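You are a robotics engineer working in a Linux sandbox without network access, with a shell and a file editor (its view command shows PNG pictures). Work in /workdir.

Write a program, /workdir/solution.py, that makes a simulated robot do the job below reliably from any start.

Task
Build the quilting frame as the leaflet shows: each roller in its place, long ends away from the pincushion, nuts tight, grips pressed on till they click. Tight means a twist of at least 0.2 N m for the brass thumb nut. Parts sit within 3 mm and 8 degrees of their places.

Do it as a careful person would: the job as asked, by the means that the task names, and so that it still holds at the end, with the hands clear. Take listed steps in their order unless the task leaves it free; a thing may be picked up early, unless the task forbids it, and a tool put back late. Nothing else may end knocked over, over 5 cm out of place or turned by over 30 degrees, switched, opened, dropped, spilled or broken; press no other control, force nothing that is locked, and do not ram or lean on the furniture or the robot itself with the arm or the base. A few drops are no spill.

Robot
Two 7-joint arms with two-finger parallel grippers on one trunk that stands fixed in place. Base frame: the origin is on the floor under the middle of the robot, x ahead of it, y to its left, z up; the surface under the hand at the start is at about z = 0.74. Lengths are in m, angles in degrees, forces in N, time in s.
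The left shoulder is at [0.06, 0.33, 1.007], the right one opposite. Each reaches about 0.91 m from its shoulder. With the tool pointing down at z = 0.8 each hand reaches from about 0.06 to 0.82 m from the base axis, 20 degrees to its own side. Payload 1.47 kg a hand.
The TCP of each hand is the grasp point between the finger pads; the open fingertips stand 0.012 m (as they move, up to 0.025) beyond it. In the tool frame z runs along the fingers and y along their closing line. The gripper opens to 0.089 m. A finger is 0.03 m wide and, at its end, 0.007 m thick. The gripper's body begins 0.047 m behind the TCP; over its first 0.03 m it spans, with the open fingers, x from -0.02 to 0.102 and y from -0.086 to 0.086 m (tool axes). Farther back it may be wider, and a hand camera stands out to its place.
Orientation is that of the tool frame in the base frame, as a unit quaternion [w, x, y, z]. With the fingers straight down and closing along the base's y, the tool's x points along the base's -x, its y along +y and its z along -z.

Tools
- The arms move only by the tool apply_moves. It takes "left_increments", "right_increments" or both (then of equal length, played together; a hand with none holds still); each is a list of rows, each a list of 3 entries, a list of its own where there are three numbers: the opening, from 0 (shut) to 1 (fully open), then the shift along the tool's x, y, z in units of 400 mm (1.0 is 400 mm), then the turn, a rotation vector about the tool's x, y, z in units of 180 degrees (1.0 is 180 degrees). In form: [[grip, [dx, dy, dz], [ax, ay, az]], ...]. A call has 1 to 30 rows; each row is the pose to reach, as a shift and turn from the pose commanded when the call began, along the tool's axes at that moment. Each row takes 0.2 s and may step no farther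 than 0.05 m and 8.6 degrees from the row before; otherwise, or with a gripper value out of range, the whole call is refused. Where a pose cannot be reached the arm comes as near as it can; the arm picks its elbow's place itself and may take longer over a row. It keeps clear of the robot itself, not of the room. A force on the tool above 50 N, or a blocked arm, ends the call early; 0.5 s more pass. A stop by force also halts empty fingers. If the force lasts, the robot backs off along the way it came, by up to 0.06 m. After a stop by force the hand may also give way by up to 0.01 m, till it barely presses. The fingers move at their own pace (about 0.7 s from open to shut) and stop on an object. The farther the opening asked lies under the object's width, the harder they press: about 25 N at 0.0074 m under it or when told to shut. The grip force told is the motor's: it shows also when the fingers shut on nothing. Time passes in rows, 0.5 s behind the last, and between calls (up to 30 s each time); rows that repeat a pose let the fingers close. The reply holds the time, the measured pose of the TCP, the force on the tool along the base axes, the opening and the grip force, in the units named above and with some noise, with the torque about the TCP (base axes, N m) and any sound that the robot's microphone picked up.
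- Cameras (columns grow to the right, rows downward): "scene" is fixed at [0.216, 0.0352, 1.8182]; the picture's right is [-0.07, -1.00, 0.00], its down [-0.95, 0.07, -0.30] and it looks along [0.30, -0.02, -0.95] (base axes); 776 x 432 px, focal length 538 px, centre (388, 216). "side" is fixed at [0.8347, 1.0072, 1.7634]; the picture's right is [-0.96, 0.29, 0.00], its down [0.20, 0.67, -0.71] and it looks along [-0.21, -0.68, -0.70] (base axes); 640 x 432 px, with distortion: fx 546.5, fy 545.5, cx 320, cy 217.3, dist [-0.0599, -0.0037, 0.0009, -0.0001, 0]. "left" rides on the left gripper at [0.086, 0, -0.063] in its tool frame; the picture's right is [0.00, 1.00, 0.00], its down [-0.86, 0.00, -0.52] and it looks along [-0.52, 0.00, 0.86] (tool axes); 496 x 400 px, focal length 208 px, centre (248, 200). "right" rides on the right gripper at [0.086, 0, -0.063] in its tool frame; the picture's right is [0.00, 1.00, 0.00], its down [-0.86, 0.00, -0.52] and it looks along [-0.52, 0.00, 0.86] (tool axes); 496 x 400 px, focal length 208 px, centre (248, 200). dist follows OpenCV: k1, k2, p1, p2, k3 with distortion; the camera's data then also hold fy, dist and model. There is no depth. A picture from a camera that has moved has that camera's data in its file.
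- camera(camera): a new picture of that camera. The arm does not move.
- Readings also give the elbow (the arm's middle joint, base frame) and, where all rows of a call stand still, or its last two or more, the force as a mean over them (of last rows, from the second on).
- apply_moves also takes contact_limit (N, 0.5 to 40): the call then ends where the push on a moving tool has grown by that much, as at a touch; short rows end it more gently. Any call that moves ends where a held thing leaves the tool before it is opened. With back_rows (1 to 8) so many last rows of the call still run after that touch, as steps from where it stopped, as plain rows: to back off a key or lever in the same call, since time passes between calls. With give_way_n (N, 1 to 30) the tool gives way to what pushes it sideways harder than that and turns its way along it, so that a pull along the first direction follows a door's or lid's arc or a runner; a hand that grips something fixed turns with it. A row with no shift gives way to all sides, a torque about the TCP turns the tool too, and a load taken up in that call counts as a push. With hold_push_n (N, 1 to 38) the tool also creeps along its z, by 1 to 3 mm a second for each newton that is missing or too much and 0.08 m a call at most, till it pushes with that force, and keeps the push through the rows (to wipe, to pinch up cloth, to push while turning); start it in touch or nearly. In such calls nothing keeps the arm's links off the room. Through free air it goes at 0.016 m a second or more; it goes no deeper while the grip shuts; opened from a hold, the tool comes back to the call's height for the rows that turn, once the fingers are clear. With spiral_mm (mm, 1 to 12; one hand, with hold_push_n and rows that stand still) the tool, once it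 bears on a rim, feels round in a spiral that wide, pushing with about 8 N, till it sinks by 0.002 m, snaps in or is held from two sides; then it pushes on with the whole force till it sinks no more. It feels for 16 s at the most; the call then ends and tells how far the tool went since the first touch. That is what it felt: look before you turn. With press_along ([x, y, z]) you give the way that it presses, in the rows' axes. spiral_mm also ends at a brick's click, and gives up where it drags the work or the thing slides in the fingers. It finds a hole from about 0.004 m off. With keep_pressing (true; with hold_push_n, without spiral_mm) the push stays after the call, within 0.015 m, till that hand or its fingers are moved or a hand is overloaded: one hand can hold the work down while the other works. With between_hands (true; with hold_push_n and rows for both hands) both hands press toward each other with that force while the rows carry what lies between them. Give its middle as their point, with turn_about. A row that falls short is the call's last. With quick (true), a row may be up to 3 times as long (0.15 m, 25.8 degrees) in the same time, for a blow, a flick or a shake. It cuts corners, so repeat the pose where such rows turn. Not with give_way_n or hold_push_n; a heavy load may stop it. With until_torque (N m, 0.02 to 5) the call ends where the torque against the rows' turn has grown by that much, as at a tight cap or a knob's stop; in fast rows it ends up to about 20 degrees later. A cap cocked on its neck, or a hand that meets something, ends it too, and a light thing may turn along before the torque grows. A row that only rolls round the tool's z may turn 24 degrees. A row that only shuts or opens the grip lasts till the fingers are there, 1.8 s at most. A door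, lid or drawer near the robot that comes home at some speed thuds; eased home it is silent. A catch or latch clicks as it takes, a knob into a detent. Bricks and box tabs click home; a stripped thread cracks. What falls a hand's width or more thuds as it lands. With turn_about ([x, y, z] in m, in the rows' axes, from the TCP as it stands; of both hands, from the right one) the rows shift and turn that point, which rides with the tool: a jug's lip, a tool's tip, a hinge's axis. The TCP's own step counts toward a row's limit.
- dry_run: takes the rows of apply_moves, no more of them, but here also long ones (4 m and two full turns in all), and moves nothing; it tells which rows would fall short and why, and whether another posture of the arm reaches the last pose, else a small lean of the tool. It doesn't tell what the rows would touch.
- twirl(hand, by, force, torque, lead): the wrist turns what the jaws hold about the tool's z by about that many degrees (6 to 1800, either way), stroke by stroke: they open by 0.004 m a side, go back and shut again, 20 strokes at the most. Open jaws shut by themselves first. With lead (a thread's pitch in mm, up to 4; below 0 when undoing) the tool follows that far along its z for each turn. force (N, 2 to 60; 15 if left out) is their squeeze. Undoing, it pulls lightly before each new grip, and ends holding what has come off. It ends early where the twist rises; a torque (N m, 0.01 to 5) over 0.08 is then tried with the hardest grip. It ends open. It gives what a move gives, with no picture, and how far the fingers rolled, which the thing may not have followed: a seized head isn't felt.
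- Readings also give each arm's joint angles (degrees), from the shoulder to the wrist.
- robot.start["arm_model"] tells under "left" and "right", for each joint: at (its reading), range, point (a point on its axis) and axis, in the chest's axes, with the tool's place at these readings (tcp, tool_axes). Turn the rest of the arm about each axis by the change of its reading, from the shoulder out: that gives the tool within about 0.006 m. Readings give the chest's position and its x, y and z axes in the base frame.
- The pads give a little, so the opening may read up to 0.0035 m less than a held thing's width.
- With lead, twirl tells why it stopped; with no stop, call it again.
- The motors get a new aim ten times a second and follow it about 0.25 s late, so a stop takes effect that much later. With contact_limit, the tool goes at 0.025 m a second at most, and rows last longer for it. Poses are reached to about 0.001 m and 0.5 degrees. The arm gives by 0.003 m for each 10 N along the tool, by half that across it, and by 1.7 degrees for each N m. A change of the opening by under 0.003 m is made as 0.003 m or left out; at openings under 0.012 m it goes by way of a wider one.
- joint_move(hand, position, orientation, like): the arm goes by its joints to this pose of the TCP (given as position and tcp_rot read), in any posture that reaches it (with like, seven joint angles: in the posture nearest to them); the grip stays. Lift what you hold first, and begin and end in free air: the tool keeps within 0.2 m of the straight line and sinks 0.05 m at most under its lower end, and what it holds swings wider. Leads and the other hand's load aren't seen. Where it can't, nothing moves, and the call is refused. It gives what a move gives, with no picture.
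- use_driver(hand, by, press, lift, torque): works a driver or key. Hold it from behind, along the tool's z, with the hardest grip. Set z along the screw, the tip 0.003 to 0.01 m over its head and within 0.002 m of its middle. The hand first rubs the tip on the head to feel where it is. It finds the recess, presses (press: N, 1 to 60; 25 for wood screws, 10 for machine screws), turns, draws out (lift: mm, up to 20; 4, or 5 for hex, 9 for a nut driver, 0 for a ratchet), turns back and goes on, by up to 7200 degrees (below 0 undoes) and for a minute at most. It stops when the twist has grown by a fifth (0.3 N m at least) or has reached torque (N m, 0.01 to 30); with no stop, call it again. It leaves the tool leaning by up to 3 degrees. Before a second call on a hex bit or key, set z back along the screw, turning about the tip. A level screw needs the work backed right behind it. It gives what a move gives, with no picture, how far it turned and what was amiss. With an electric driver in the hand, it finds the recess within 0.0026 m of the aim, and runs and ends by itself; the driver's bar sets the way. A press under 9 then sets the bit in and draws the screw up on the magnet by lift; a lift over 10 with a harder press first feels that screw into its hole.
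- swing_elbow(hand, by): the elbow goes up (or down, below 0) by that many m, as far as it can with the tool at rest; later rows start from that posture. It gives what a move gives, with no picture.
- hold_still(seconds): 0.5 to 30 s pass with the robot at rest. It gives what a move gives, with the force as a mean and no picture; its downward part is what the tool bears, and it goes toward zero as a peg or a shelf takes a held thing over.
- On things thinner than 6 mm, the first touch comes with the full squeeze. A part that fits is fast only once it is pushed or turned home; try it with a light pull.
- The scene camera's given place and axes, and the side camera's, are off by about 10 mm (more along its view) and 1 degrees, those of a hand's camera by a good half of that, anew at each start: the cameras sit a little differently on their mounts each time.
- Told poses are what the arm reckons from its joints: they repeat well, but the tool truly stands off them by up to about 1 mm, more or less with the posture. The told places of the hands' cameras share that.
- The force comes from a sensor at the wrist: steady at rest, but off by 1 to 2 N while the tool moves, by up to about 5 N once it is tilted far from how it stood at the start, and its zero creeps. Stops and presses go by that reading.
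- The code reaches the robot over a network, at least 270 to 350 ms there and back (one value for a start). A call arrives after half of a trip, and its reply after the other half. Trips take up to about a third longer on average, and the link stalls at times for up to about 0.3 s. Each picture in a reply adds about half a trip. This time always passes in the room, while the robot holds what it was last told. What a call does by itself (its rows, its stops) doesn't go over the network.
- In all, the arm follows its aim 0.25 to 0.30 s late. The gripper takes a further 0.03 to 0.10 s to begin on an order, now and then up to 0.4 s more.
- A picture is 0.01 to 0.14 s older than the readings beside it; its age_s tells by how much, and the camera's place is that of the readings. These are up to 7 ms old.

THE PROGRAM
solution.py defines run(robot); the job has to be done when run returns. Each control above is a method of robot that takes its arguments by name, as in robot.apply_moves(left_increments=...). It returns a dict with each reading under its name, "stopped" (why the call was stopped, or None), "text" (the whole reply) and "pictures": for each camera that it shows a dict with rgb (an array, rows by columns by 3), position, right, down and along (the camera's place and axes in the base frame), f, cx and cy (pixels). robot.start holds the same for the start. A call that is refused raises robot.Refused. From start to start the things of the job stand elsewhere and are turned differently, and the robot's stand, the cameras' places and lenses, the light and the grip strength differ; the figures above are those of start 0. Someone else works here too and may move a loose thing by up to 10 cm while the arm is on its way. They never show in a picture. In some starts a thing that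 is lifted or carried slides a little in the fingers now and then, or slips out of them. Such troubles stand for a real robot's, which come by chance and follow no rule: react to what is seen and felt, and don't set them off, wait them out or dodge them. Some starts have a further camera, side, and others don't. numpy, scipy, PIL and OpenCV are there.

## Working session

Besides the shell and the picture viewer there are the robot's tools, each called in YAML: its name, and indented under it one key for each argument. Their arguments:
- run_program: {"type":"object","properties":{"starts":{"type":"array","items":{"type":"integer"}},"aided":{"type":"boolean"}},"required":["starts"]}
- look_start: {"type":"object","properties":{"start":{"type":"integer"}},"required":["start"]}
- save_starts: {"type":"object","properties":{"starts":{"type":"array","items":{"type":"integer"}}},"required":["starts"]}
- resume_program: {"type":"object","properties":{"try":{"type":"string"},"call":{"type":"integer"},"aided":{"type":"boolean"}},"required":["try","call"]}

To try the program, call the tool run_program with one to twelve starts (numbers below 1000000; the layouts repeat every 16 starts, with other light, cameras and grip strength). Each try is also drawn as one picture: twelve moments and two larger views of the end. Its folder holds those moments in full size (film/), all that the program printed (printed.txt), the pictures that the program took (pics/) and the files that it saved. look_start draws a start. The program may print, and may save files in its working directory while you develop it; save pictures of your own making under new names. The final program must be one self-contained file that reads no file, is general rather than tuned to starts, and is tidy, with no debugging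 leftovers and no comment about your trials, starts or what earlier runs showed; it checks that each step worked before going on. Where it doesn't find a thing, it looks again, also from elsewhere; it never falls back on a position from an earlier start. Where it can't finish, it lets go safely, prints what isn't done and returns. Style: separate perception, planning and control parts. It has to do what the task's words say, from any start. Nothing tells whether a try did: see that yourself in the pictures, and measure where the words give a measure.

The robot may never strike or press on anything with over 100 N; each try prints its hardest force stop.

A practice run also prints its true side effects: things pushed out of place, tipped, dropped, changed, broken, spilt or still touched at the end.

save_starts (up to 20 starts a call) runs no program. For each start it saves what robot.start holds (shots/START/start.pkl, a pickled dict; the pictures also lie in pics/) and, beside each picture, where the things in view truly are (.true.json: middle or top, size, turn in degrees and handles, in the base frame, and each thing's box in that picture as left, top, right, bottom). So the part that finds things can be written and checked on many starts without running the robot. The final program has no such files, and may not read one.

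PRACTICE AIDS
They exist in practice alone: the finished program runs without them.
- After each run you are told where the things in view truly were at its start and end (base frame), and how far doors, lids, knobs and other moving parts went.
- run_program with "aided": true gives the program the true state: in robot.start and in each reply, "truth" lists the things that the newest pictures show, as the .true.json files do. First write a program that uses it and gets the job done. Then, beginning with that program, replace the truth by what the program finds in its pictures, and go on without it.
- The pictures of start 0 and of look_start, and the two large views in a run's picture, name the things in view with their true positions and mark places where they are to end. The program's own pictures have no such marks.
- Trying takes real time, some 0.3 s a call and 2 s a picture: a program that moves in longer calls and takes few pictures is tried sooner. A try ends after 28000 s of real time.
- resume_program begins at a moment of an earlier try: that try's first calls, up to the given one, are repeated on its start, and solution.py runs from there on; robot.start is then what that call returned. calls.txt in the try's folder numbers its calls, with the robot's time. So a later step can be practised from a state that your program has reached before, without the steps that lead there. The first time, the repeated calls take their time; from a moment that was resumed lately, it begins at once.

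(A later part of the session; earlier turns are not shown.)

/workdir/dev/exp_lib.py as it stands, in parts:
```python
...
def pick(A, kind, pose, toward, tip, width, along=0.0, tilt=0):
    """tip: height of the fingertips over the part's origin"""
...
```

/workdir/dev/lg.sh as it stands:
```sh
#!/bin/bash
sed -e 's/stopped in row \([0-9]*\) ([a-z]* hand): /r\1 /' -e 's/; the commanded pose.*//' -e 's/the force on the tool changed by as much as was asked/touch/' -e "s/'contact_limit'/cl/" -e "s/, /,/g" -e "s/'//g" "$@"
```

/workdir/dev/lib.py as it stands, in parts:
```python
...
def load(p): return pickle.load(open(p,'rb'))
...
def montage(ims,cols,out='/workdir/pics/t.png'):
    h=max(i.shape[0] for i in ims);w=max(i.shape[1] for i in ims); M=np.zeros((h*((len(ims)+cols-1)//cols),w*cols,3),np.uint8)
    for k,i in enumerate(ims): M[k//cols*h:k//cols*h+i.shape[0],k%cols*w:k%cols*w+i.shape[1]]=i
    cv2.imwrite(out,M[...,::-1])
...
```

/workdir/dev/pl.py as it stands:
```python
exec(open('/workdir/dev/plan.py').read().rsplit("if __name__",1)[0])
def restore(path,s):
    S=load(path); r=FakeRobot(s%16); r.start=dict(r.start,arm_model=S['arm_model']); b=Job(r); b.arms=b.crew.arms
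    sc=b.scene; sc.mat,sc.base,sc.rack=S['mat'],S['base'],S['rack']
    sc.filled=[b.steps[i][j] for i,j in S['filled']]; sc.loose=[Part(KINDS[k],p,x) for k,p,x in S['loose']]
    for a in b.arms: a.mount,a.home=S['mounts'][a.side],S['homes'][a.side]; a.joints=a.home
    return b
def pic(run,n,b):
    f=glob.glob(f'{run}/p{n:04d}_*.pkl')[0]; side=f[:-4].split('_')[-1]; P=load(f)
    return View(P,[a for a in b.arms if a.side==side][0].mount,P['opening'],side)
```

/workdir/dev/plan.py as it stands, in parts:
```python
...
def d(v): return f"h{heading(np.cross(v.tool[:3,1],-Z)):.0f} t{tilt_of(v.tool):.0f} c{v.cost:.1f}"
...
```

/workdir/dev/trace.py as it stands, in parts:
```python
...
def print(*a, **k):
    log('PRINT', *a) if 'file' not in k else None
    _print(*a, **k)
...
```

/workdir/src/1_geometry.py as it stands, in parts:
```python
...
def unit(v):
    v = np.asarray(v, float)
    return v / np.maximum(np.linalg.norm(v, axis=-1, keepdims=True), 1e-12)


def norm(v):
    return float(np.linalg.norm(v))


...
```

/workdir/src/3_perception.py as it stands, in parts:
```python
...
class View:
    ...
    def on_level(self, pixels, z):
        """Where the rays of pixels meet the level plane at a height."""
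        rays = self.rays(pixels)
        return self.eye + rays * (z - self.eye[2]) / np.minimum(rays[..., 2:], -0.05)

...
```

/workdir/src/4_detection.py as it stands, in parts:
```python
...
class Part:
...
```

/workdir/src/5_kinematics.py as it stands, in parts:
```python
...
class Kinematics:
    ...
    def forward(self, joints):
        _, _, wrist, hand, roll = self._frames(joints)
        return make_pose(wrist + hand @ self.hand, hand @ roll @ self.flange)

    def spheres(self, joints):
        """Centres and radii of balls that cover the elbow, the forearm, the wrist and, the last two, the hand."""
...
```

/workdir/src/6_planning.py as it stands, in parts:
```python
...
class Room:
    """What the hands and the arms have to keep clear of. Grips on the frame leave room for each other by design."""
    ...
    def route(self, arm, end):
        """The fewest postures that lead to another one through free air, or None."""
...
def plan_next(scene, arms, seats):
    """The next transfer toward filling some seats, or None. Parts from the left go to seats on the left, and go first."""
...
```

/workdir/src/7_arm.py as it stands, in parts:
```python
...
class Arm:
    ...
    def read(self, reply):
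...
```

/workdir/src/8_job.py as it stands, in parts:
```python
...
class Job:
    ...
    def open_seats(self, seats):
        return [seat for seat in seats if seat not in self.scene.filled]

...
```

```bash
cd /workdir; dev/lg.sh runs/018_start24/log.txt | sed -n '22,50p;905,914p;965,986p' | cut -c1-150; dev/lg.sh runs/018_start21/log.txt | sed -n '438,460p' | cut -c1-150
```

```text
  #17 camera right
SURVEY base [557.7,37.1,748.1] -90.0 missing {cheek: 1} cpu7.4
STATE 17
CHOOSE leg [310.6,246.3,750.7] tilt90 s0.65 seat[-80.0,-78.2] right h-175 t-24 c2.6 up0.0 > h-15 t66 c5.6 up0.0 
  #18 t=42.3 apply r 2  p=[369.9,-282.9,918.5] o=88.7 g=0.0 F=[-0.4,-0.1,0.4] T=[0.02,-0.05,0.01]  
  #19 t=45.6 joint r   p=[302.2,245.7,924.0] o=88.7 g=0.1 F=[0.1,-0.1,0.1] T=[0.01,0.01,0.03]  
  #20 camera right
  #21 t=48.7 apply r 7  p=[303.3,245.9,813.8] o=88.7 g=0.1 F=[0.1,-0.3,0.0] T=[0.04,0.03,0.04]  
  #22 camera right
  #23 t=51.0 apply r 3  p=[303.7,246.4,814.2] o=37.6 g=0.0 F=[-0.3,-0.2,0.4] T=[0.04,0.0,0.03]  
  #24 t=53.6 apply r 9 {cl: 4} p=[303.8,246.8,769.4] o=37.6 g=0.1 F=[0.0,0.0,0.2] T=[0.01,0.02,0.02]  
  #25 t=55.3 apply r 2  p=[303.7,246.8,769.5] o=22.0 g=27.8 F=[-0.2,-0.2,0.6] T=[0.03,0.01,0.03]  
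  #26 t=57.6 apply r 7  p=[302.9,246.4,924.4] o=22.0 g=28.1 F=[0.2,0.2,0.5] T=[-0.02,0.08,0.0]  
 TOOK leg [312.2,246.8,749.8] tilt90 s0.65 place h-15 t66 c5.6 up0.0 
  #27 joint_move REFUSED it found no way there; nothing moved
PRINT Setback: the right arm refused a move: it found no way there; nothing moved.
 LOOK [497.7,37.1,748.1]
  #28 t=61.0 joint r   p=[329.7,-419.9,1079.4] o=20.9 g=27.9 F=[0.0,0.0,-0.1] T=[0.0,0.01,0.0]  
  #29 t=64.1 joint l   p=[457.5,37.2,1009.7] o=88.7 g=0.1 F=[-0.3,-0.4,0.1] T=[0.02,-0.02,0.04]  
  #30 camera left
  #31 t=67.8 joint l   p=[330.3,420.2,1080.1] o=88.7 g=0.1 F=[0.0,-0.2,0.2] T=[0.03,0.0,0.03]  
  #32 t=72.2 joint r   p=[464.2,131.3,923.5] o=20.9 g=27.6 F=[-0.3,-0.2,-0.5] T=[-0.01,-0.07,0.04]  
  #33 t=74.8 apply r 9 {cl: 4} p=[448.8,146.4,904.6] o=20.9 g=28.1 F=[0.2,-0.2,-0.1] T=[0.03,0.01,0.0]  
  #34 camera right
 HELD shift [-1.0,0.1,-0.2] turn [0. 0. 0.] 
 AIM [467.1,129.9,795.4] base [558.5,36.7] -90.02 seat-base [0.0,0.0,0.0] 
  #35 t=76.7 apply r 3  p=[467.5,130.6,904.5] o=20.9 g=27.7 F=[0.2,-0.2,0.0] T=[0.03,0.01,0.01]  
  #36 t=77.8 apply r 1 {cl: 3} p=[467.4,130.4,902.0] o=20.9 g=28.3 F=[0.0,-0.3,0.1] T=[0.05,-0.01,0.02]  
  #37 t=80.6 apply r 10 {cl: 2.5} p=[467.3,130.8,889.5] o=20.9 g=28.3 F=[0.2,-0.2,-0.5] T=[-0.02,-0.05,0.01]  
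  #712 t=1504.3 joint l   p=[349.0,-96.2,928.5] o=88.7 g=0.1 F=[0.1,-0.7,0.2] T=[0.09,0.04,0.01]  
  #713 camera left
  #714 t=1507.0 apply l 7  p=[350.0,-96.4,822.9] o=88.7 g=0.0 F=[0.3,-0.8,0.2] T=[0.1,0.07,0.01]  
  #715 camera left
PRINT Setback: a grip lies otherwise than it seemed.
  #716 t=1509.7 apply l 5  p=[350.4,-96.3,917.8] o=88.7 g=0.1 F=[0.3,-0.7,-0.1] T=[0.11,0.08,0.02]  
STATE 716
CHOOSE grip [346.4,-98.9,762.1] tilt90 s0.78 RELAY left h28 t70 c9.9 up0.0 > h-90 t-20 c1.2 up2.0 
  #717 joint_move REFUSED it found no way there; nothing moved
PRINT Setback: the left arm refused a move: it found no way there; nothing moved.
STATE 739
CHOOSE grip [366.8,7.8,761.6] tilt90 s0.00 seat[155.0,0.0] right h-90 t70 c9.6 up0.0 > h91 t70 c6.8 up0.0 
  #740 t=1555.8 apply l 6  p=[367.5,12.0,918.5] o=37.6 g=0.1 F=[0.3,-0.6,0.0] T=[0.09,0.08,0.01]  
  #741 t=1557.5 apply l 2  p=[367.7,11.9,918.7] o=88.7 g=0.0 F=[0.2,-0.7,0.2] T=[0.1,0.06,0.01]  
  #742 t=1560.2 joint l   p=[331.0,419.6,1079.9] o=88.7 g=0.1 F=[0.1,-0.6,0.3] T=[0.08,0.05,0.02]  
  #743 t=1564.4 joint r   p=[367.5,25.1,924.0] o=88.7 g=0.1 F=[-0.6,-1.2,-1.4] T=[-0.12,-0.07,0.05]  
  #744 camera right
  #745 t=1567.1 apply r 7  p=[366.8,24.5,820.4] o=88.7 g=0.2 F=[-0.5,-1.0,-1.2] T=[-0.11,-0.06,0.04]  
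  #746 camera right
  #747 t=1569.4 apply r 3  p=[367.9,23.5,820.4] o=47.5 g=0.0 F=[-0.5,-1.3,-1.1] T=[-0.08,-0.06,0.04]  
  #748 t=1572.2 apply r 10 {cl: 4} p=[367.4,23.9,774.9] o=47.5 g=0.0 F=[0.3,-0.5,-1.2] T=[-0.12,-0.02,-0.07]  
  #749 t=1573.9 apply r 2  p=[367.5,23.9,775.0] o=32.0 g=27.4 F=[0.3,-0.6,-1.2] T=[-0.12,-0.02,-0.07]  
  #750 t=1576.1 apply r 7  p=[367.1,23.9,924.0] o=32.0 g=27.8 F=[0.0,-0.8,-1.4] T=[-0.11,-0.02,-0.04]  
 TOOK grip [367.6,6.9,761.7] tilt90 s0.00 place h91 t70 c6.8 up0.0 
  #751 joint_move REFUSED it found no way there; nothing moved
PRINT Setback: the right arm refused a move: it found no way there; nothing moved.
 LOOK [496.8,55.7,746.0]
  #752 t=1581.5 joint r   p=[330.2,-419.6,1080.1] o=32.0 g=28.6 F=[-0.4,-0.5,-0.4] T=[0.07,-0.04,0.03]  
  #753 t=1583.9 joint l   p=[456.4,54.5,1007.6] o=88.7 g=0.0 F=[-0.1,-1.1,0.2] T=[0.14,0.06,0.09]  
  #754 camera left
  #755 t=1587.0 joint l   p=[330.7,419.7,1079.7] o=88.7 g=0.2 F=[0.1,-0.5,0.1] T=[0.08,0.05,0.04]  
  #756 t=1591.6 joint r   p=[557.1,-128.0,923.8] o=32.0 g=27.7 F=[0.1,0.0,-0.2] T=[0.0,0.02,0.08]  
 HEIGHT nut 5.3 TRUTH-mine [-156.3,-0.9,5.5] tilt 0 yaw -9.0 
STATE 328
CHOOSE nut [317.4,276.0,752.7] tilt90 s0.76 seat[-80.0,78.2] right h0 t70 c11.1 up0.0 > h-165 t-20 c2.1 up5.0 
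  #329 t=608.0 apply r 2  p=[636.1,-51.9,918.7] o=31.3 g=0.0 F=[0.0,-0.1,-0.1] T=[0.01,0.0,-0.01]  
  #330 t=609.9 apply r 2  p=[635.8,-51.4,918.4] o=88.8 g=0.0 F=[0.1,0.0,-0.1] T=[0.0,0.02,-0.01]  
  #331 t=612.4 joint r   p=[438.6,112.2,980.2] o=88.8 g=0.0 F=[0.5,-0.3,-0.3] T=[0.03,0.05,-0.01]  
  #332 joint_move REFUSED it found no way there; nothing moved
PRINT Setback: the right arm refused a move: it found no way there; nothing moved.
STATE 332
CHOOSE nut [317.4,276.0,752.7] tilt90 s0.76 seat[-80.0,78.2] left h-180 t-19 c10.2 up0.0 > h-0 t71 c7.5 up5.9 
  #333 t=615.4 joint r   p=[329.5,-340.2,1080.1] o=88.8 g=0.1 F=[-0.1,-0.3,0.0] T=[0.05,-0.01,0.01]  
  #334 t=619.7 joint l   p=[314.9,275.8,925.6] o=88.8 g=0.2 F=[-0.2,0.0,-0.1] T=[-0.01,-0.02,0.01]  
  #335 camera left
  #336 t=622.4 apply l 7  p=[314.1,274.6,815.0] o=88.8 g=0.0 F=[-0.3,0.3,-0.2] T=[-0.07,-0.05,-0.01]  
  #337 camera left
  #338 t=624.9 apply l 3  p=[314.4,276.3,814.7] o=41.6 g=0.0 F=[-0.6,-0.1,-0.4] T=[0.0,-0.1,0.01]  
  #339 t=627.5 apply l 9 {cl: 4} p=[315.0,276.5,770.2] o=41.6 g=0.0 F=[-0.9,0.2,-0.1] T=[-0.04,-0.14,0.0]  
  #340 t=629.6 apply l 2  p=[314.9,276.4,770.0] o=25.1 g=27.7 F=[-0.8,0.1,-0.3] T=[-0.03,-0.12,0.0]  
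  #341 t=631.8 apply l 7  p=[314.1,275.7,925.1] o=25.1 g=27.6 F=[-0.5,0.2,-0.7] T=[-0.05,-0.07,-0.01]  
 TOOK nut [316.9,276.8,752.6] tilt90 s0.76 place h-0 t71 c7.6 up6.3 
  #342 joint_move REFUSED it found no way there; nothing moved
PRINT Setback: the left arm refused a move: it found no way there; nothing moved.
 LOOK [498.4,89.1,746.0]
```

```bash
cd /workdir; cat > /tmp/a.py <<'E'
exec(open('/workdir/dev/pl.py').read())
def info(arm,a,b):
    way=np.linspace(a,b,25); P=np.array([arm.kinematics.forward(j)[:3,3] for j in way])
    u=unit(P[-1]-P[0]); t=np.clip((P-P[0])@u,0,norm(P[-1]-P[0])); dev=np.linalg.norm(P-P[0]-t[:,None]*u,axis=1).max(); dev2=np.linalg.norm(P-np.linspace(P[0],P[-1],25),axis=1).max()
    c,r=arm.kinematics.spheres(way)
    return f'dev {dev:.3f} {dev2:.3f} sink {min(P[0,2],P[-1,2])-P[:,2].min():.3f} minx {(c[...,0]-r)[:,3:].min():.2f} a {a.round()} b {b.round()}'
for s,st,sel in ((24,17,0),(21,332,0),(21,328,0),(24,739,0),(24,716,0),(16,730,0),(16,646,0)):
    fs=sorted(glob.glob(f'runs/018_start{s}/s*.pkl')); f=max(x for x in fs if int(x[-8:-4])<=st)
    b=restore(f,s); sc=b.scene
    seats=next(b.open_seats(x) for x in b.steps if b.open_seats(x))
    tr=plan_next(sc,b.arms,seats); arm=tr.arm
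    print(s,f[-8:-4],arm.side,d(tr.pick),d(tr.place))
    r=Room(sc).route(arm,tr.pick.joints); j=arm.joints
    for v in r: print('  to pick',info(arm,j,v)); j=v
    arm.joints=tr.pick.joints; sc.loose.remove(tr.part); arm.held=Part(tr.part.kind,tr.pick.hold)
    r=Room(sc).route(arm,tr.place.joints); j=arm.joints
    for v in r: print('  to place',info(arm,j,v)); j=v
print(arm.kinematics.shoulder,arm.kinematics.limits)
E
python /tmp/a.py
```

```text
24 0017 right h-175 t-24 c2.6 h-15 t66 c5.6
  to pick dev 0.178 0.195 sink 0.000 minx 0.03 a [  2. -49. -14. 139.  -9.  79.  -8.] b [ 68.  26.   7.  94. -31.  56. -94.]
  to place dev 0.017 0.019 sink 0.016 minx 0.12 a [ 68.  26.   7.  94. -31.  56. -94.] b [ 72.  27.  -6. 105. -75.  66. 128.]
21 0332 right h0 t70 c11.1 h-165 t-20 c2.1
  to pick dev 0.165 0.196 sink 0.000 minx 0.01 a [  8. -50.  -6. 140.  -6.  80.   4.] b [ 88.  40.  -1.  89. -76.  75. 126.]
  to place dev 0.034 0.034 sink 0.010 minx 0.01 a [ 88.  40.  -1.  89. -76.  75. 126.] b [  44.   41.    2.   63.  -13.   60. -144.]
  to place dev 0.001 0.001 sink 0.000 minx 0.33 a [  44.   41.    2.   63.  -13.   60. -144.] b [  44.   49.   -0.   60.  -11.   55. -146.]
21 0328 right h0 t70 c11.1 h-165 t-20 c2.1
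  to pick dev 0.165 0.196 sink 0.000 minx 0.01 a [  8. -50.  -6. 140.  -6.  80.   4.] b [ 88.  40.  -1.  89. -76.  75. 126.]
  to place dev 0.034 0.034 sink 0.010 minx 0.01 a [ 88.  40.  -1.  89. -76.  75. 126.] b [  44.   41.    2.   63.  -13.   60. -144.]
  to place dev 0.001 0.001 sink 0.000 minx 0.33 a [  44.   41.    2.   63.  -13.   60. -144.] b [  44.   49.   -0.   60.  -11.   55. -146.]
24 0739 right h-90 t70 c9.6 h91 t70 c6.8
  to pick dev 0.119 0.131 sink 0.000 minx 0.03 a [  2. -49. -14. 139.  -9.  79.  -8.] b [ 72.  59. -15.  54. -25. 129. 142.]
  to place dev 0.032 0.033 sink 0.006 minx 0.20 a [ 72.  59. -15.  54. -25. 129. 142.] b [ 29.  40.  -6.  63.  24. 124.   8.]
  to place dev 0.032 0.043 sink 0.000 minx 0.37 a [ 29.  40.  -6.  63.  24. 124.   8.] b [  -0.   22.   -1.  115.   75.   77. -136.]
24 0716 left h28 t70 c9.9 h-90 t-20 c1.2
  to pick dev 0.117 0.136 sink 0.000 minx 0.03 a [  2. -49. -14. 138.  -9.  79.  -8.] b [ 87.  30.  -5. 103. -59.  90. 136.]
  to place dev 0.024 0.030 sink 0.019 minx 0.05 a [ 87.  30.  -5. 103. -59.  90. 136.] b [ 49.  21.   7.  97. -14.  80. -30.]
16 0730 right h-105 t55 c7.2 h-0 t-20 c0.8
  to pick dev 0.043 0.080 sink 0.000 minx 0.04 a [-50. -66.  33. 136.  36.  95. -26.] b [ 71.  25. -26. 101. -17. 104. 150.]
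  to place dev 0.032 0.033 sink 0.024 minx 0.24 a [ 71.  25. -26. 101. -17. 104. 150.] b [ 24.  17.  11. 102.   8.  78.  32.]
16 0642 right h45 t-24 c1.4 h94 t66 c4.9
  to pick dev 0.091 0.125 sink 0.000 minx 0.05 a [-50. -66.  33. 136.  36.  95. -26.] b [39. 31. 10. 80. -4. 93.  4.]
  to place dev 0.004 0.015 sink 0.000 minx 0.30 a [39. 31. 10. 80. -4. 93.  4.] b [ 18.  32.   7.  77.  32.  92. -58.]
  to place dev 0.021 0.024 sink 0.000 minx 0.40 a [ 18.  32.   7.  77.  32.  92. -58.] b [   0.   43.   14.   84.   66.   66. -120.]
[ 0.06  -0.33   1.007] [[-175.  175.]
 [-116.  118.]
 [-175.  175.]
 [  -3.  181.]
 [-175.  175.]
 [ -95.  178.]
 [-175.  175.]]
```

View /workdir/start0/pics/000_side.png

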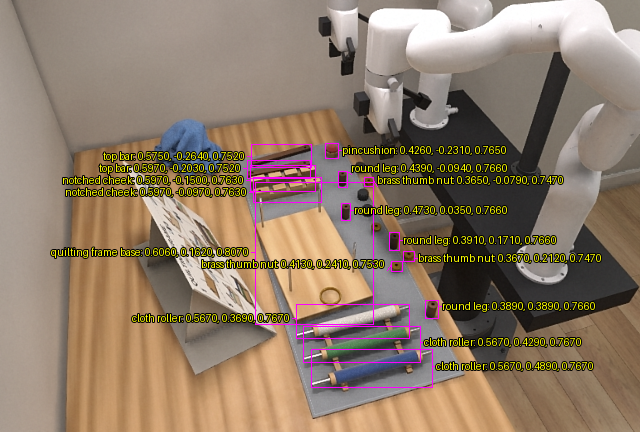

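```bash
cd /workdir; cat > /tmp/a.py <<'E'
exec(open('/workdir/dev/pl.py').read())
b=restore('runs/018_start27/s0711.pkl',27); v=pic('runs/018_start27',715,b); w=pic('runs/018_start27',717,b)
for name,px in (('mast',(424,218)),('mastL',(386,218)),('mastR',(462,218)),('leftbase',(667,172)),('rightbase',(217,452)),('plate corner',(768,170))): print(name,v.on_level(np.array(px)/2,0.745))
for name,px in (('mast',(1400-992,118)),): print(name,w.on_level(np.array(px)/2,0.745))
b=restore('runs/018_start17/s0679.pkl',17); v=pic('runs/018_start17',684,b)
for name,px in (('mast',(190,468)),('right',(499,500)),('edge',(200,330)),('edge',(607,467))): print(name,v.on_level(np.array(px)/2,0.745))
S=load('shots/0/start.pkl'); print(S['pictures']['side']['position'])
im=np.asarray(S['pictures']['scene']['rgb']); im2=np.asarray(S['pictures']['side']['rgb'])[:300,340:]
montage([cv2.resize(im,None,fx=1.2,fy=1.2),cv2.resize(im2,None,fx=1.73,fy=1.73)],2)
E
python /tmp/a.py
```

```text
mast [-0.089 -0.005  0.745]
mastL [-0.123 -0.039  0.745]
mastR [-0.055  0.029  0.745]
leftbase [0.064 0.33  0.745]
rightbase [ 0.063 -0.336  0.745]
plate corner [0.166 0.442 0.745]
mast [-0.093 -0.006  0.745]
mast [-0.102 -0.     0.745]
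right [ 0.075 -0.318  0.745]
edge [0.149 0.056 0.745]
edge [ 0.23  -0.337  0.745]
[0.835 1.007 1.763]
```

View /workdir/pics/t.png

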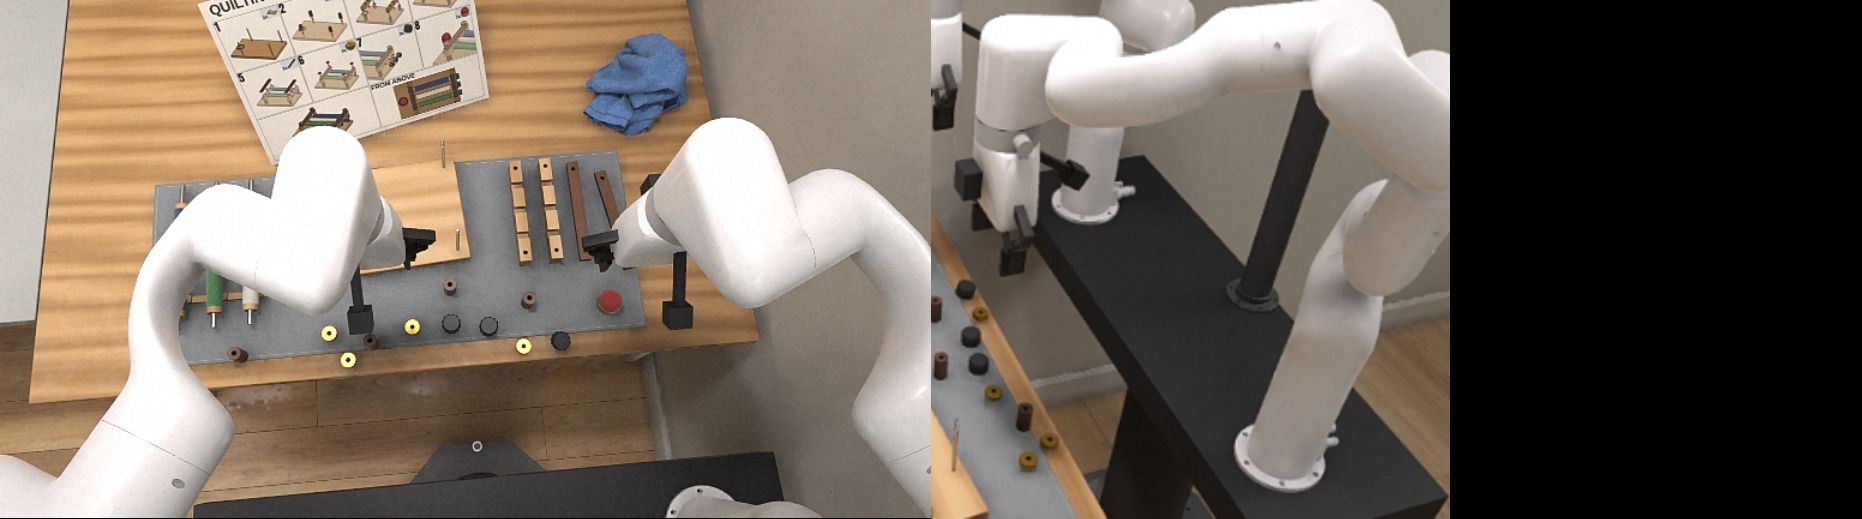

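```bash
cd /workdir; dev/lg.sh runs/018_start19/log.txt | awk '/CHOOSE pincushion/{f++} f==1{print}' | cut -c1-150 | head -56; grep -i "pincushion" runs/018_start19/log.txt | tail -8 | cut -c1-200
```

```text
CHOOSE pincushion [518.4,-1.9,770.5] tilt0 s0.78 seat[-130.0,0.0] left h180 t-14 c1.2 up0.0 > h89 t-14 c0.7 up0.0 
  #828 t=1840.4 apply l 2  p=[610.9,-47.3,914.3] o=88.8 g=0.1 F=[-0.2,-0.5,-0.4] T=[0.01,-0.08,0.05]  
  #829 t=1845.3 joint l   p=[518.9,-1.9,925.8] o=88.8 g=0.0 F=[-0.5,0.1,-0.5] T=[-0.06,-0.11,0.01]  
  #830 camera left
  #831 t=1848.0 apply l 7  p=[517.7,-0.4,822.1] o=88.8 g=0.2 F=[-0.9,-0.2,-0.5] T=[-0.02,-0.17,0.02]  
  #832 camera left
  #833 t=1850.5 apply l 3  p=[520.1,-1.1,822.4] o=55.9 g=0.0 F=[-0.4,-0.3,-0.4] T=[0.0,-0.09,0.02]  
  #834 t=1853.3 apply l 10 {cl: 4} p=[520.0,-1.1,777.5] o=55.9 g=0.0 F=[-0.6,-0.3,-0.4] T=[0.0,-0.12,0.02]  
  #835 t=1855.3 apply l 2  p=[520.0,-1.2,777.3] o=39.6 g=21.7 F=[-0.7,-0.3,-0.3] T=[0.01,-0.13,0.02]  
  #836 t=1857.6 apply l 7  p=[520.3,-1.2,926.0] o=39.6 g=22.0 F=[-0.3,-0.2,-1.3] T=[-0.02,-0.09,0.02]  
 TOOK pincushion [520.3,-1.7,770.5] tilt0 s0.78 place h89 t-14 c0.7 up0.0 
  #837 t=1862.9 joint l   p=[660.0,238.6,925.9] o=39.6 g=21.8 F=[-0.4,0.0,-1.3] T=[-0.06,-0.08,0.04]  
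  #838 t=1865.1 apply l 7 {cl: 4} p=[659.8,238.8,906.9] o=39.6 g=22.1 F=[-0.2,-0.1,-1.0] T=[-0.04,-0.05,0.03]  
  #839 camera left
 HELD shift [-0.3,0.3,-0.3] turn [ 0.1  1.8 -0. ] 
 AIM [659.6,238.5,797.1] base [658.3,107.8] -90.82 seat-base [-0.3,0.5,0.0] 
  #840 t=1867.0 apply l 1  p=[658.7,238.4,907.2] o=39.6 g=22.0 F=[-0.3,-0.3,-0.9] T=[-0.01,-0.07,0.04]  
  #841 t=1871.9 apply l 20 {cl: 4} p=[658.3,239.2,817.4] o=39.6 g=21.6 F=[-0.3,-0.2,-1.0] T=[-0.03,-0.06,0.03]  
  #842 camera left
 HELD shift [0.3,0.0,0.0] turn [ 0.1  0.9 -0. ] 
 AIM [659.6,238.6,797.2] base [658.1,107.1] -90.97 seat-base [-0.4,1.4,-0.0] 
  #843 t=1874.0 apply l 3 {cl: 3} p=[659.3,238.5,807.0] o=39.6 g=21.9 F=[-0.1,-0.1,-0.9] T=[-0.03,-0.05,0.03]  
  #844 t=1876.4 apply l 8 {cl: 2.5} p=[658.6,239.3,800.3] o=39.6 g=21.3 F=[-0.4,-0.1,-0.1] T=[-0.02,-0.01,0.03] STOP r8 touch
  #845 t=1878.4 apply l 7 {cl: 2.5} p=[658.9,237.0,802.3] o=39.6 g=21.6 F=[-0.4,0.5,-0.5] T=[-0.03,-0.09,0.05] STOP r6 touch
  #846 t=1880.6 apply l 9 {cl: 2.5} p=[658.7,240.4,803.8] o=39.6 g=22.0 F=[-0.3,-0.2,-0.7] T=[-0.01,-0.06,0.04] STOP r7 touch
  #847 t=1883.0 apply l 9 {cl: 2.5} p=[656.8,238.0,803.0] o=39.6 g=21.5 F=[1.1,0.2,-0.4] T=[-0.04,-0.05,0.03] STOP r8 touch
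  #848 t=1885.2 apply l 9 {cl: 2.5} p=[660.8,238.2,803.7] o=39.6 g=22.0 F=[-0.7,-0.5,-0.4] T=[0.05,-0.05,0.04] STOP r7 touch
  #849 t=1887.3 apply l 9 {cl: 2.5} p=[656.1,236.0,803.9] o=39.6 g=21.7 F=[-0.3,-0.4,-0.2] T=[0.01,-0.08,0.05] STOP r7 touch
  #850 t=1889.6 apply l 10 {cl: 2.5} p=[661.5,235.9,804.1] o=39.6 g=21.8 F=[-0.9,-0.2,-0.6] T=[-0.01,-0.07,0.05] STOP r7 touch
  #851 t=1891.8 apply l 10 {cl: 2.5} p=[656.4,241.3,805.0] o=39.6 g=21.8 F=[-0.2,-0.3,-0.3] T=[0.0,-0.08,0.04] STOP r7 touch
  #852 t=1894.1 apply l 10 {cl: 2.5} p=[661.2,240.7,804.9] o=39.6 g=22.3 F=[-1.1,-0.5,-0.5] T=[-0.05,-0.07,0.04] STOP r8 touch
  #853 t=1896.6 apply l 10 {cl: 2.5} p=[658.7,233.5,803.7] o=39.6 g=21.5 F=[-0.3,-0.6,-0.1] T=[0.04,-0.08,0.04] STOP r8 touch
  #854 t=1898.8 apply l 9 {cl: 2.5} p=[659.0,243.7,805.1] o=39.6 g=21.1 F=[-0.1,-0.2,-0.7] T=[-0.05,-0.05,0.03] STOP r6 touch
  #855 t=1901.5 apply l 10 {cl: 2.5} p=[655.9,233.3,804.3] o=39.6 g=21.5 F=[0.2,-0.1,-0.7] T=[-0.04,0.0,0.01] STOP r9 touch
  #856 t=1903.7 apply l 10 {cl: 2.5} p=[661.2,233.7,804.2] o=39.6 g=21.6 F=[-0.2,0.1,-0.2] T=[-0.05,-0.05,0.03] STOP r7 touch
  #857 t=1905.9 apply l 10 {cl: 2.5} p=[656.2,243.9,805.2] o=39.6 g=21.9 F=[-0.4,-0.3,-0.3] T=[-0.01,-0.12,0.04] STOP r6 touch
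  #858 t=1908.2 apply l 10 {cl: 2.5} p=[661.6,244.1,805.2] o=39.6 g=22.1 F=[0.0,-0.3,-0.4] T=[0.0,-0.05,0.03] STOP r8 touch
  #859 t=1910.8 apply l 10 {cl: 2.5} p=[658.8,231.2,804.2] o=39.6 g=21.5 F=[0.0,-0.1,-0.2] T=[-0.03,-0.07,0.04] STOP r8 touch
  #860 t=1913.0 apply l 10 {cl: 2.5} p=[654.2,238.9,805.0] o=39.6 g=22.0 F=[0.0,-0.2,-0.5] T=[-0.02,-0.05,0.03] STOP r6 touch
  #861 t=1915.4 apply l 10 {cl: 2.5} p=[663.7,238.4,805.1] o=39.6 g=21.9 F=[0.1,-0.4,-0.5] T=[0.01,-0.06,0.03] STOP r7 touch
  #862 t=1917.7 apply l 10 {cl: 2.5} p=[659.2,246.4,805.1] o=39.6 g=21.8 F=[0.0,-0.4,-0.1] T=[0.02,-0.06,0.04] STOP r7 touch
  #863 t=1920.2 apply l 10 {cl: 2.5} p=[653.2,236.3,804.6] o=39.6 g=21.6 F=[0.2,-0.3,-0.5] T=[-0.02,-0.02,0.03] STOP r7 touch
  #864 t=1922.5 apply l 10 {cl: 2.5} p=[663.4,236.1,804.7] o=39.6 g=22.2 F=[0.3,-0.1,-0.3] T=[-0.03,-0.04,0.03] STOP r7 touch
  #865 t=1924.1 apply l 4  p=[663.9,236.5,819.9] o=39.6 g=21.0 F=[-0.5,-0.2,-0.9] T=[-0.02,-0.1,0.04]  
PRINT Setback: the pincushion does not go on.
  #866 t=1926.1 apply l 5  p=[663.6,236.2,926.1] o=39.6 g=21.7 F=[-0.4,-0.3,-0.4] T=[0.01,-0.07,0.04]  
 LOOK [598.1,107.1,746.0]
  #867 t=1928.4 joint l   p=[556.9,107.1,1007.0] o=39.6 g=21.9 F=[-0.4,0.0,-0.5] T=[-0.05,-0.1,0.01]  
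  #868 camera left
  #869 t=1932.2 joint l   p=[659.8,238.1,926.8] o=39.6 g=21.4 F=[-0.2,-0.2,-1.0] T=[-0.02,-0.05,0.03]  
  #870 t=1934.4 apply l 7 {cl: 4} p=[660.1,238.4,907.8] o=39.6 g=22.1 F=[-0.2,-0.3,-1.0] T=[-0.02,-0.06,0.03]  
  #871 camera left
 HELD shift [-0.1,-0.0,0.1] turn [ 0.   0.3 -0. ] 
 AIM [659.7,238.6,797.3] base [658.5,107.8] -90.80 seat-base [-0.2,0.6,-0.0] 
  #872 t=1936.2 apply l 1  p=[658.6,239.1,908.0] o=39.6 g=22.0 F=[-0.4,-0.2,-0.7] T=[-0.01,-0.07,0.04]  
  #873 t=1941.2 apply l 21 {cl: 4} p=[658.5,239.1,818.0] o=39.6 g=22.2 F=[-0.3,-0.1,-1.1] T=[-0.04,-0.06,0.04]  
 TOOK pincushion [520.3, -1.7, 770.5] tilt0 s0.78 place h89 t-14 c0.7 up0.0 
PRINT Setback: the pincushion does not go on.
PRINT Setback: the pincushion does not go on.
PRINT Setback: the pincushion does not go on.
PRINT Setback: the pincushion cannot be put on as it is held.
CHOOSE pincushion [487.4, 97.8, 770.3] tilt1 s0.00 seat[-130.0, 0.0] left h-45 t-0 c0.6 up0.0 > h89 t-0 c0.6 up0.0 
 TOOK pincushion [487.5, 97.9, 770.0] tilt0 s0.00 place h89 t0 c0.6 up0.0 
 HEIGHT pincushion 0.7 TRUTH-mine [-1.1, 1.6, 0.4] tilt 0 yaw 90.0 
```

```bash
cd /workdir; dev/lg.sh runs/018_start19/log.txt | awk '/CHOOSE pincushion/{f++} f==2{print}' | cut -c1-150 | head -36; dev/lg.sh runs/018_start24/log.txt | awk '/CHOOSE pincushion/{f++} f==1{print}' | grep -A5 "AIM" | cut -c1-130 | head -60; grep -i pincush runs/018_start24/log.txt | tail -3 | cut -c1-200
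```

```text
CHOOSE pincushion [487.4,97.8,770.3] tilt1 s0.00 seat[-130.0,0.0] left h-45 t-0 c0.6 up0.0 > h89 t-0 c0.6 up0.0 
  #939 t=2080.3 apply l 6  p=[486.9,98.3,917.8] o=45.1 g=0.0 F=[-1.4,0.4,-0.4] T=[-0.08,-0.2,-0.07]  
  #940 t=2082.0 apply l 2  p=[487.1,98.1,917.6] o=88.8 g=0.0 F=[-1.2,0.2,-0.3] T=[-0.07,-0.18,-0.07]  
  #941 t=2083.4 joint l   p=[487.7,97.2,926.5] o=88.8 g=0.0 F=[-1.0,0.1,-0.4] T=[-0.06,-0.16,0.0]  
  #942 camera left
  #943 t=2086.1 apply l 7  p=[486.1,98.6,821.4] o=88.8 g=0.1 F=[-0.8,0.2,-0.4] T=[-0.07,-0.13,0.0]  
  #944 camera left
  #945 t=2088.6 apply l 3  p=[487.0,98.8,821.4] o=55.9 g=0.0 F=[-0.5,0.3,-0.5] T=[-0.08,-0.09,0.01]  
  #946 t=2091.5 apply l 10 {cl: 4} p=[486.6,99.3,776.1] o=55.9 g=0.0 F=[-0.5,-0.1,-0.5] T=[-0.02,-0.09,0.0]  
  #947 t=2093.1 apply l 2  p=[486.5,99.3,776.2] o=40.1 g=22.0 F=[-0.4,-0.2,-0.5] T=[0.0,-0.07,0.0]  
  #948 t=2095.3 apply l 7  p=[485.8,100.2,925.3] o=40.1 g=21.5 F=[-0.3,0.2,-1.2] T=[-0.07,-0.06,0.01]  
 TOOK pincushion [487.5,97.9,770.0] tilt0 s0.00 place h89 t0 c0.6 up0.0 
  #949 t=2098.6 joint l   p=[660.5,239.3,925.1] o=40.1 g=21.7 F=[-0.7,0.1,-0.9] T=[-0.05,-0.12,0.01]  
  #950 t=2100.8 apply l 7 {cl: 4} p=[660.3,238.3,906.8] o=40.1 g=21.5 F=[-0.6,-0.1,-0.4] T=[-0.02,-0.1,0.01]  
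  #951 camera left
 HELD shift [-0.9,0.2,-0.7] turn [ 0.   1.8 -0. ] 
 AIM [659.7,239.4,796.2] base [658.3,107.9] -90.90 seat-base [-0.5,0.4,0.0] 
  #952 t=2102.6 apply l 1  p=[658.9,240.3,906.4] o=40.1 g=22.0 F=[-1.0,0.1,-1.0] T=[-0.07,-0.16,0.01]  
  #953 t=2107.6 apply l 21 {cl: 4} p=[658.9,240.1,816.6] o=40.1 g=21.7 F=[-0.5,0.2,-0.3] T=[-0.07,-0.09,0.01]  
  #954 camera left
 HELD shift [0.2,0.1,-0.0] turn [ 0.   0.9 -0. ] 
 AIM [659.7,239.2,796.1] base [658.5,107.5] -90.83 seat-base [-0.4,0.7,-0.0] 
  #955 t=2109.7 apply l 3 {cl: 3} p=[658.5,239.4,804.6] o=40.1 g=21.2 F=[-0.7,0.2,-0.6] T=[-0.08,-0.13,0.01]  
  #956 t=2112.3 apply l 8 {cl: 2.5} p=[658.7,239.5,797.5] o=40.1 g=22.5 F=[-0.6,-0.1,-0.2] T=[-0.02,-0.07,0.01] STOP r8 touch
 FELT offset(tool) [0.0,0.0,0.0] n=956 
  #957 t=2113.4 apply l 1 {cl: 4} p=[658.7,239.5,797.5] o=40.1 g=21.9 F=[-0.9,-0.1,1.8] T=[-0.01,-0.02,0.02]  
  #958 t=2114.8 apply l 2  p=[658.5,239.9,795.8] o=45.6 g=0.0 F=[-0.4,0.0,-0.4] T=[-0.05,-0.08,0.01]  
  #959 t=2116.9 apply l 6  p=[658.0,239.9,826.4] o=45.6 g=0.1 F=[-0.4,0.1,-0.6] T=[-0.07,-0.08,0.01]  
  #960 camera left
 HEIGHT pincushion 0.7 TRUTH-mine [-1.1,1.6,0.4] tilt 0 yaw 90.0 
  #961 t=2119.4 apply l 5  p=[658.4,239.9,918.5] o=45.6 g=0.1 F=[-0.5,-0.2,-0.7] T=[-0.01,-0.09,0.01]  
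  #962 t=2121.1 apply l 2  p=[658.5,239.8,918.6] o=88.8 g=0.1 F=[-0.4,-0.1,-0.3] T=[-0.02,-0.08,0.01]  
  #963 t=2124.2 joint l   p=[329.8,420.3,1079.9] o=88.8 g=0.1 F=[-0.7,-0.1,-0.4] T=[-0.01,-0.13,0.01]  
PRINT Not done: a nut is not tight.
END cpu 63.333450249
 AIM [553.1,194.2,809.0] base [556.2,59.0] -88.81 seat-base [0.3,1.4,-0.0] 
  #796 t=1670.7 apply l 1  p=[554.2,194.1,908.4] o=38.9 g=27.8 F=[0.4,-0.8,0.1] T=[0.12,0.08,-0.01]  
  #797 t=1675.1 apply l 18 {cl: 4} p=[554.4,193.7,829.1] o=38.9 g=27.5 F=[0.4,-0.8,0.2] T=[0.11,0.08,0.0]  
  #798 camera left
 HELD shift [-3.4,0.2,4.0] turn [ -0. -21.  -0.] 
 AIM [553.1,201.9,811.6] base [556.4,59.8] -88.52 seat-base [0.8,1.3,0.0] 
  #799 t=1677.4 apply l 3 {cl: 3} p=[554.8,201.4,821.0] o=38.9 g=27.2 F=[0.6,-1.0,-0.1] T=[0.1,0.08,-0.03]  
  #800 t=1679.4 apply l 8 {cl: 2.5} p=[554.6,202.5,816.5] o=38.9 g=27.5 F=[0.6,-1.0,0.4] T=[0.12,0.08,-0.04] STOP r6 touch
  #801 t=1681.7 apply l 8 {cl: 2.5} p=[554.0,205.2,816.3] o=38.9 g=27.1 F=[0.4,-0.9,0.6] T=[0.12,0.07,-0.02] STOP r7 touch
  #802 t=1683.8 apply l 8 {cl: 2.5} p=[554.1,200.0,816.5] o=38.9 g=28.2 F=[0.6,-1.0,0.5] T=[0.11,0.08,-0.03] STOP r7 touch
  #803 t=1686.0 apply l 8 {cl: 2.5} p=[556.6,201.7,816.5] o=38.9 g=27.0 F=[0.7,-0.9,0.5] T=[0.09,0.07,-0.03] STOP r7 touch
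--
 AIM [555.6,198.4,812.1] base [556.2,58.2] -88.64 seat-base [0.0,0.0,0.0] 
  #830 t=1745.8 apply l 1  p=[556.9,197.8,921.2] o=38.9 g=27.0 F=[0.4,-0.8,0.1] T=[0.11,0.05,-0.04]  
  #831 t=1750.6 apply l 20 {cl: 4} p=[557.0,197.3,832.2] o=38.9 g=27.3 F=[0.4,-0.8,0.1] T=[0.1,0.06,-0.04]  
  #832 camera left
 HELD shift [0.9,0.1,-0.6] turn [-0.  -0.4 -0. ] 
 AIM [555.6,199.3,811.0] base [556.2,58.7] -88.54 seat-base [0.0,0.0,0.0] 
  #833 t=1752.8 apply l 3 {cl: 3} p=[556.7,199.3,819.9] o=38.9 g=27.1 F=[0.5,-0.9,0.2] T=[0.12,0.08,-0.06]  
  #834 t=1754.8 apply l 8 {cl: 2.5} p=[556.8,199.5,816.4] o=38.9 g=27.0 F=[0.8,-0.9,0.5] T=[0.07,0.09,-0.08] STOP r6 touch
  #835 t=1757.1 apply l 9 {cl: 2.5} p=[557.4,201.8,816.3] o=38.9 g=27.5 F=[0.5,-0.9,0.7] T=[0.1,0.06,-0.05] STOP r7 touch
  #836 t=1759.3 apply l 9 {cl: 2.5} p=[555.9,196.5,816.4] o=38.9 g=27.5 F=[0.7,-0.8,0.6] T=[0.08,0.08,-0.05] STOP r7 touch
  #837 t=1761.5 apply l 9 {cl: 2.5} p=[559.4,198.8,816.5] o=38.9 g=26.9 F=[0.6,-0.8,0.7] T=[0.09,0.08,-0.06] STOP r7 touch
--
 AIM [555.7,198.9,811.5] base [556.2,58.1] -88.62 seat-base [0.0,0.0,0.0] 
  #864 t=1822.3 apply l 1  p=[556.4,199.2,920.4] o=37.6 g=24.6 F=[0.4,-0.7,0.1] T=[0.1,0.06,-0.05]  
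  #865 t=1827.1 apply l 20 {cl: 4} p=[556.2,198.4,831.9] o=37.6 g=24.6 F=[0.4,-0.7,0.2] T=[0.11,0.05,-0.03]  
  #866 camera left
 HELD shift [-0.0,-0.6,-0.1] turn [-0.  -0.2 -0. ] 
 AIM [554.8,199.7,811.5] base [556.0,58.7] -88.55 seat-base [-0.0,0.0,0.0] 
  #867 t=1829.3 apply l 3 {cl: 3} p=[555.8,199.4,820.2] o=37.6 g=24.3 F=[0.3,-0.6,0.1] T=[0.09,0.06,-0.03]  
  #868 t=1831.4 apply l 8 {cl: 2.5} p=[556.7,200.1,817.0] o=37.6 g=24.3 F=[0.4,-0.7,0.8] T=[0.08,0.03,-0.03] STOP r6 touch
  #869 t=1833.6 apply l 9 {cl: 2.5} p=[557.0,202.7,817.1] o=37.6 g=24.2 F=[0.5,-0.8,0.8] T=[0.11,0.06,-0.04] STOP r7 touch
  #870 t=1835.9 apply l 9 {cl: 2.5} p=[555.7,197.8,817.0] o=37.6 g=24.3 F=[0.5,-0.6,0.7] T=[0.08,0.06,-0.05] STOP r7 touch
  #871 t=1838.1 apply l 9 {cl: 2.5} p=[559.0,199.1,817.0] o=37.6 g=24.4 F=[0.7,-0.8,0.8] T=[0.06,0.05,-0.05] STOP r7 touch
CHOOSE pincushion [386.9, 67.8, 770.1] tilt0 s0.00 seat[-130.0, 0.0] left h-60 t-0 c0.8 up0.0 > h91 t-0 c0.6 up0.0 
 TOOK pincushion [387.1, 67.7, 769.7] tilt0 s0.00 place h91 t0 c0.6 up0.0 
 HEIGHT pincushion 0.7 TRUTH-mine [1.3, 0.7, 0.4] tilt 0 yaw -78.0 
```

```bash
cd /workdir; for s in 20 24 27 29; do echo == $s; dev/lg.sh runs/018_start$s/log.txt | grep -B7 -A1 "slipped out" | cut -c1-190; done
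```

```text
== 20
 AIM [703.3,1.1,846.5] base [707.1,140.4] -89.83 seat-base [0.0,0.0,0.0] 
PRINT Setback: the cheek or its seat has shifted.
  #155 t=303.2 apply r 2  p=[707.6,-3.5,956.8] o=20.0 g=27.1 F=[0.6,0.1,-0.9] T=[-0.01,0.08,0.01]  
 LOOK [647.1,140.4,746.0]
  #156 t=304.9 joint r   p=[607.0,140.2,1007.3] o=20.0 g=28.1 F=[-0.2,-0.4,-1.4] T=[0.07,-0.06,0.07]  
  #157 camera right
  #158 t=307.0 joint r   p=[703.7,0.5,936.3] o=2.4 g=7.5 F=[-0.7,-0.3,-0.1] T=[0.01,-0.14,0.05]  
PRINT Setback: the cheek slipped out of the right hand.
 LOOK [647.4,139.4,746.0]
== 24
  #646 camera right
  #647 t=1371.4 apply r 3  p=[316.0,-123.2,818.7] o=48.1 g=0.0 F=[-0.3,-0.6,-0.5] T=[0.09,-0.01,-0.02]  
  #648 t=1374.2 apply r 10 {cl: 4} p=[315.6,-122.9,772.8] o=48.1 g=0.0 F=[-0.2,-0.8,-0.7] T=[0.12,0.01,-0.03]  
  #649 t=1375.7 apply r 2  p=[316.0,-123.1,773.6] o=32.0 g=27.4 F=[0.0,-1.0,0.2] T=[0.17,-0.05,-0.06]  
  #650 t=1377.9 apply r 7  p=[315.4,-123.6,927.3] o=31.7 g=27.9 F=[-0.6,-0.5,-0.4] T=[0.07,-0.07,-0.03]  
 TOOK grip [316.4,-123.9,750.9] tilt0 s0.73 place h92 t66 c4.8 up0.0 
  #651 t=1380.1 joint r   p=[366.3,-121.1,959.7] o=0.0 g=22.4 F=[1.2,-2.2,-0.6] T=[0.25,0.1,-0.03] STOP stopped (right hand): the held thing left the tool
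PRINT Setback: the grip slipped out of the right hand.
 LOOK [495.1,45.1,746.0]
== 27
  #659 camera right
  #660 t=1386.3 apply r 7  p=[327.2,-227.3,823.3] o=88.8 g=0.0 F=[-0.4,0.7,-0.6] T=[-0.08,-0.03,0.07]  
  #661 camera right
  #662 t=1388.9 apply r 3  p=[325.9,-226.4,823.3] o=48.1 g=0.1 F=[-0.3,0.6,-0.5] T=[-0.06,-0.02,0.07]  
  #663 t=1391.8 apply r 10 {cl: 4} p=[325.8,-226.1,778.0] o=48.1 g=0.0 F=[-0.4,0.6,-0.6] T=[-0.05,-0.03,0.07]  
  #664 t=1393.2 apply r 2  p=[325.8,-226.1,778.7] o=32.7 g=27.6 F=[-0.9,0.3,0.2] T=[-0.07,-0.06,0.06]  
  #665 t=1395.0 apply r 7  p=[326.3,-226.3,875.3] o=0.0 g=20.9 F=[-0.5,0.6,-0.8] T=[-0.08,-0.03,0.07] STOP r5 the held thing left the tool
PRINT Setback: the grip slipped out of the right hand.
  #666 t=1396.5 apply r 3  p=[326.3,-226.3,916.8] o=0.0 g=21.2 F=[-0.4,0.6,-0.6] T=[-0.06,-0.03,0.07]  
== 29
  #255 camera right
  #256 t=493.8 apply r 7  p=[675.2,-438.5,811.6] o=88.8 g=0.1 F=[-0.1,-0.2,-0.7] T=[0.03,-0.02,0.0]  
  #257 camera right
  #258 t=496.0 apply r 3  p=[673.2,-439.8,812.3] o=36.4 g=0.0 F=[0.0,-0.2,-0.5] T=[0.04,0.01,0.0]  
  #259 t=498.9 apply r 10 {cl: 4} p=[673.1,-439.3,766.1] o=36.4 g=0.1 F=[0.3,-0.1,-0.5] T=[0.02,0.06,-0.01]  
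  #260 t=500.6 apply r 2  p=[673.1,-439.4,766.3] o=20.0 g=27.6 F=[0.2,-0.1,-0.3] T=[0.03,0.09,-0.01]  
  #261 t=502.3 apply r 7  p=[672.6,-439.5,861.5] o=0.0 g=20.8 F=[0.4,0.3,-0.8] T=[-0.04,0.07,-0.01] STOP r5 the held thing left the tool
PRINT Setback: the bar slipped out of the right hand.
  #262 t=503.8 apply r 3  p=[672.6,-439.5,918.8] o=0.0 g=20.6 F=[-0.2,0.2,-0.5] T=[-0.02,-0.01,0.0]  
```

```bash
cd /workdir; cat runs/018_start20/printed.txt | head -20 | cut -c1-200; ls runs/018_start20/film | head -20;  dev/lg.sh runs/018_start24/log.txt | grep -v '^  #' | awk '/slipped out/{f=1} f{print; if(++c>22) exit}' | cut -c1-170
```

```text
Setback: a leg is not where it was.
Setback: the cheek or its seat has shifted.
Setback: the cheek slipped out of the right hand.
Setback: the cheek is not on its seat.
Setback: no cheek can be taken.
Setback: no cheek can be taken.
Setback: no cheek can be taken.
Setback: no cheek can be taken.
Setback: no cheek can be taken.
Setback: no cheek can be taken.
Setback: no cheek can be taken.
Setback: no cheek can be taken.
Setback: no cheek can be taken.
Setback: no cheek can be taken.
The job cannot be finished.
Not done: a cheek is not on, a blue roller is not on, a white roller is not on, a green roller is not on, a bar is not on, a bar is not on, a nut is not on, a nut is not on, a nut is not on, a nut is 
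00_0s.png
01_59s.png
02_94s.png
03_151s.png
04_213s.png
05_333s.png
06_459s.png
07_666s.png
08_779s.png
09_959s.png
10_1125s.png
11_1338s.png
PRINT Setback: the grip slipped out of the right hand.
 LOOK [495.1,45.1,746.0]
 HEIGHT grip None 
 LOOK [512.2,-107.8,833.0]
 HEIGHT grip None 
 LOOK [542.9,-156.6,833.0]
 HEIGHT grip None 
 LOOK [544.1,-63.7,833.0]
 HEIGHT grip None 
PRINT Setback: the grip is not on its seat.
 LOOK [560.0,-109.8,746.0]
STATE 670
CHOOSE grip [440.2,-401.8,755.9] tilt0 s0.84 seat[155.0,-46.0] right h-15 t-24 c1.4 up0.0 > h92 t66 c5.1 up0.0 
 TOOK grip [438.0,-403.9,750.7] tilt0 s0.84 place h92 t66 c5.1 up0.0 
 HELD shift [-0.7,-0.1,-5.2] turn [ 0.   0.1 -0. ] 
 AIM [516.3,-139.7,831.7] base [557.1,45.1] -88.40 seat-base [0.0,0.0,0.0] 
 HELD shift [0.0,-0.0,-0.0] turn [ 0.  0. -0.] 
 AIM [516.4,-140.9,831.5] base [557.4,45.2] -88.44 seat-base [-0.1,-1.3,-0.2] 
 FELT offset(tool) [1.3,-1.4,-0.6] n=699 
PRINT Setback: the right arm fell short.
 LOOK [497.4,45.2,746.0]
 HEIGHT grip -1.4 
STATE 711
```

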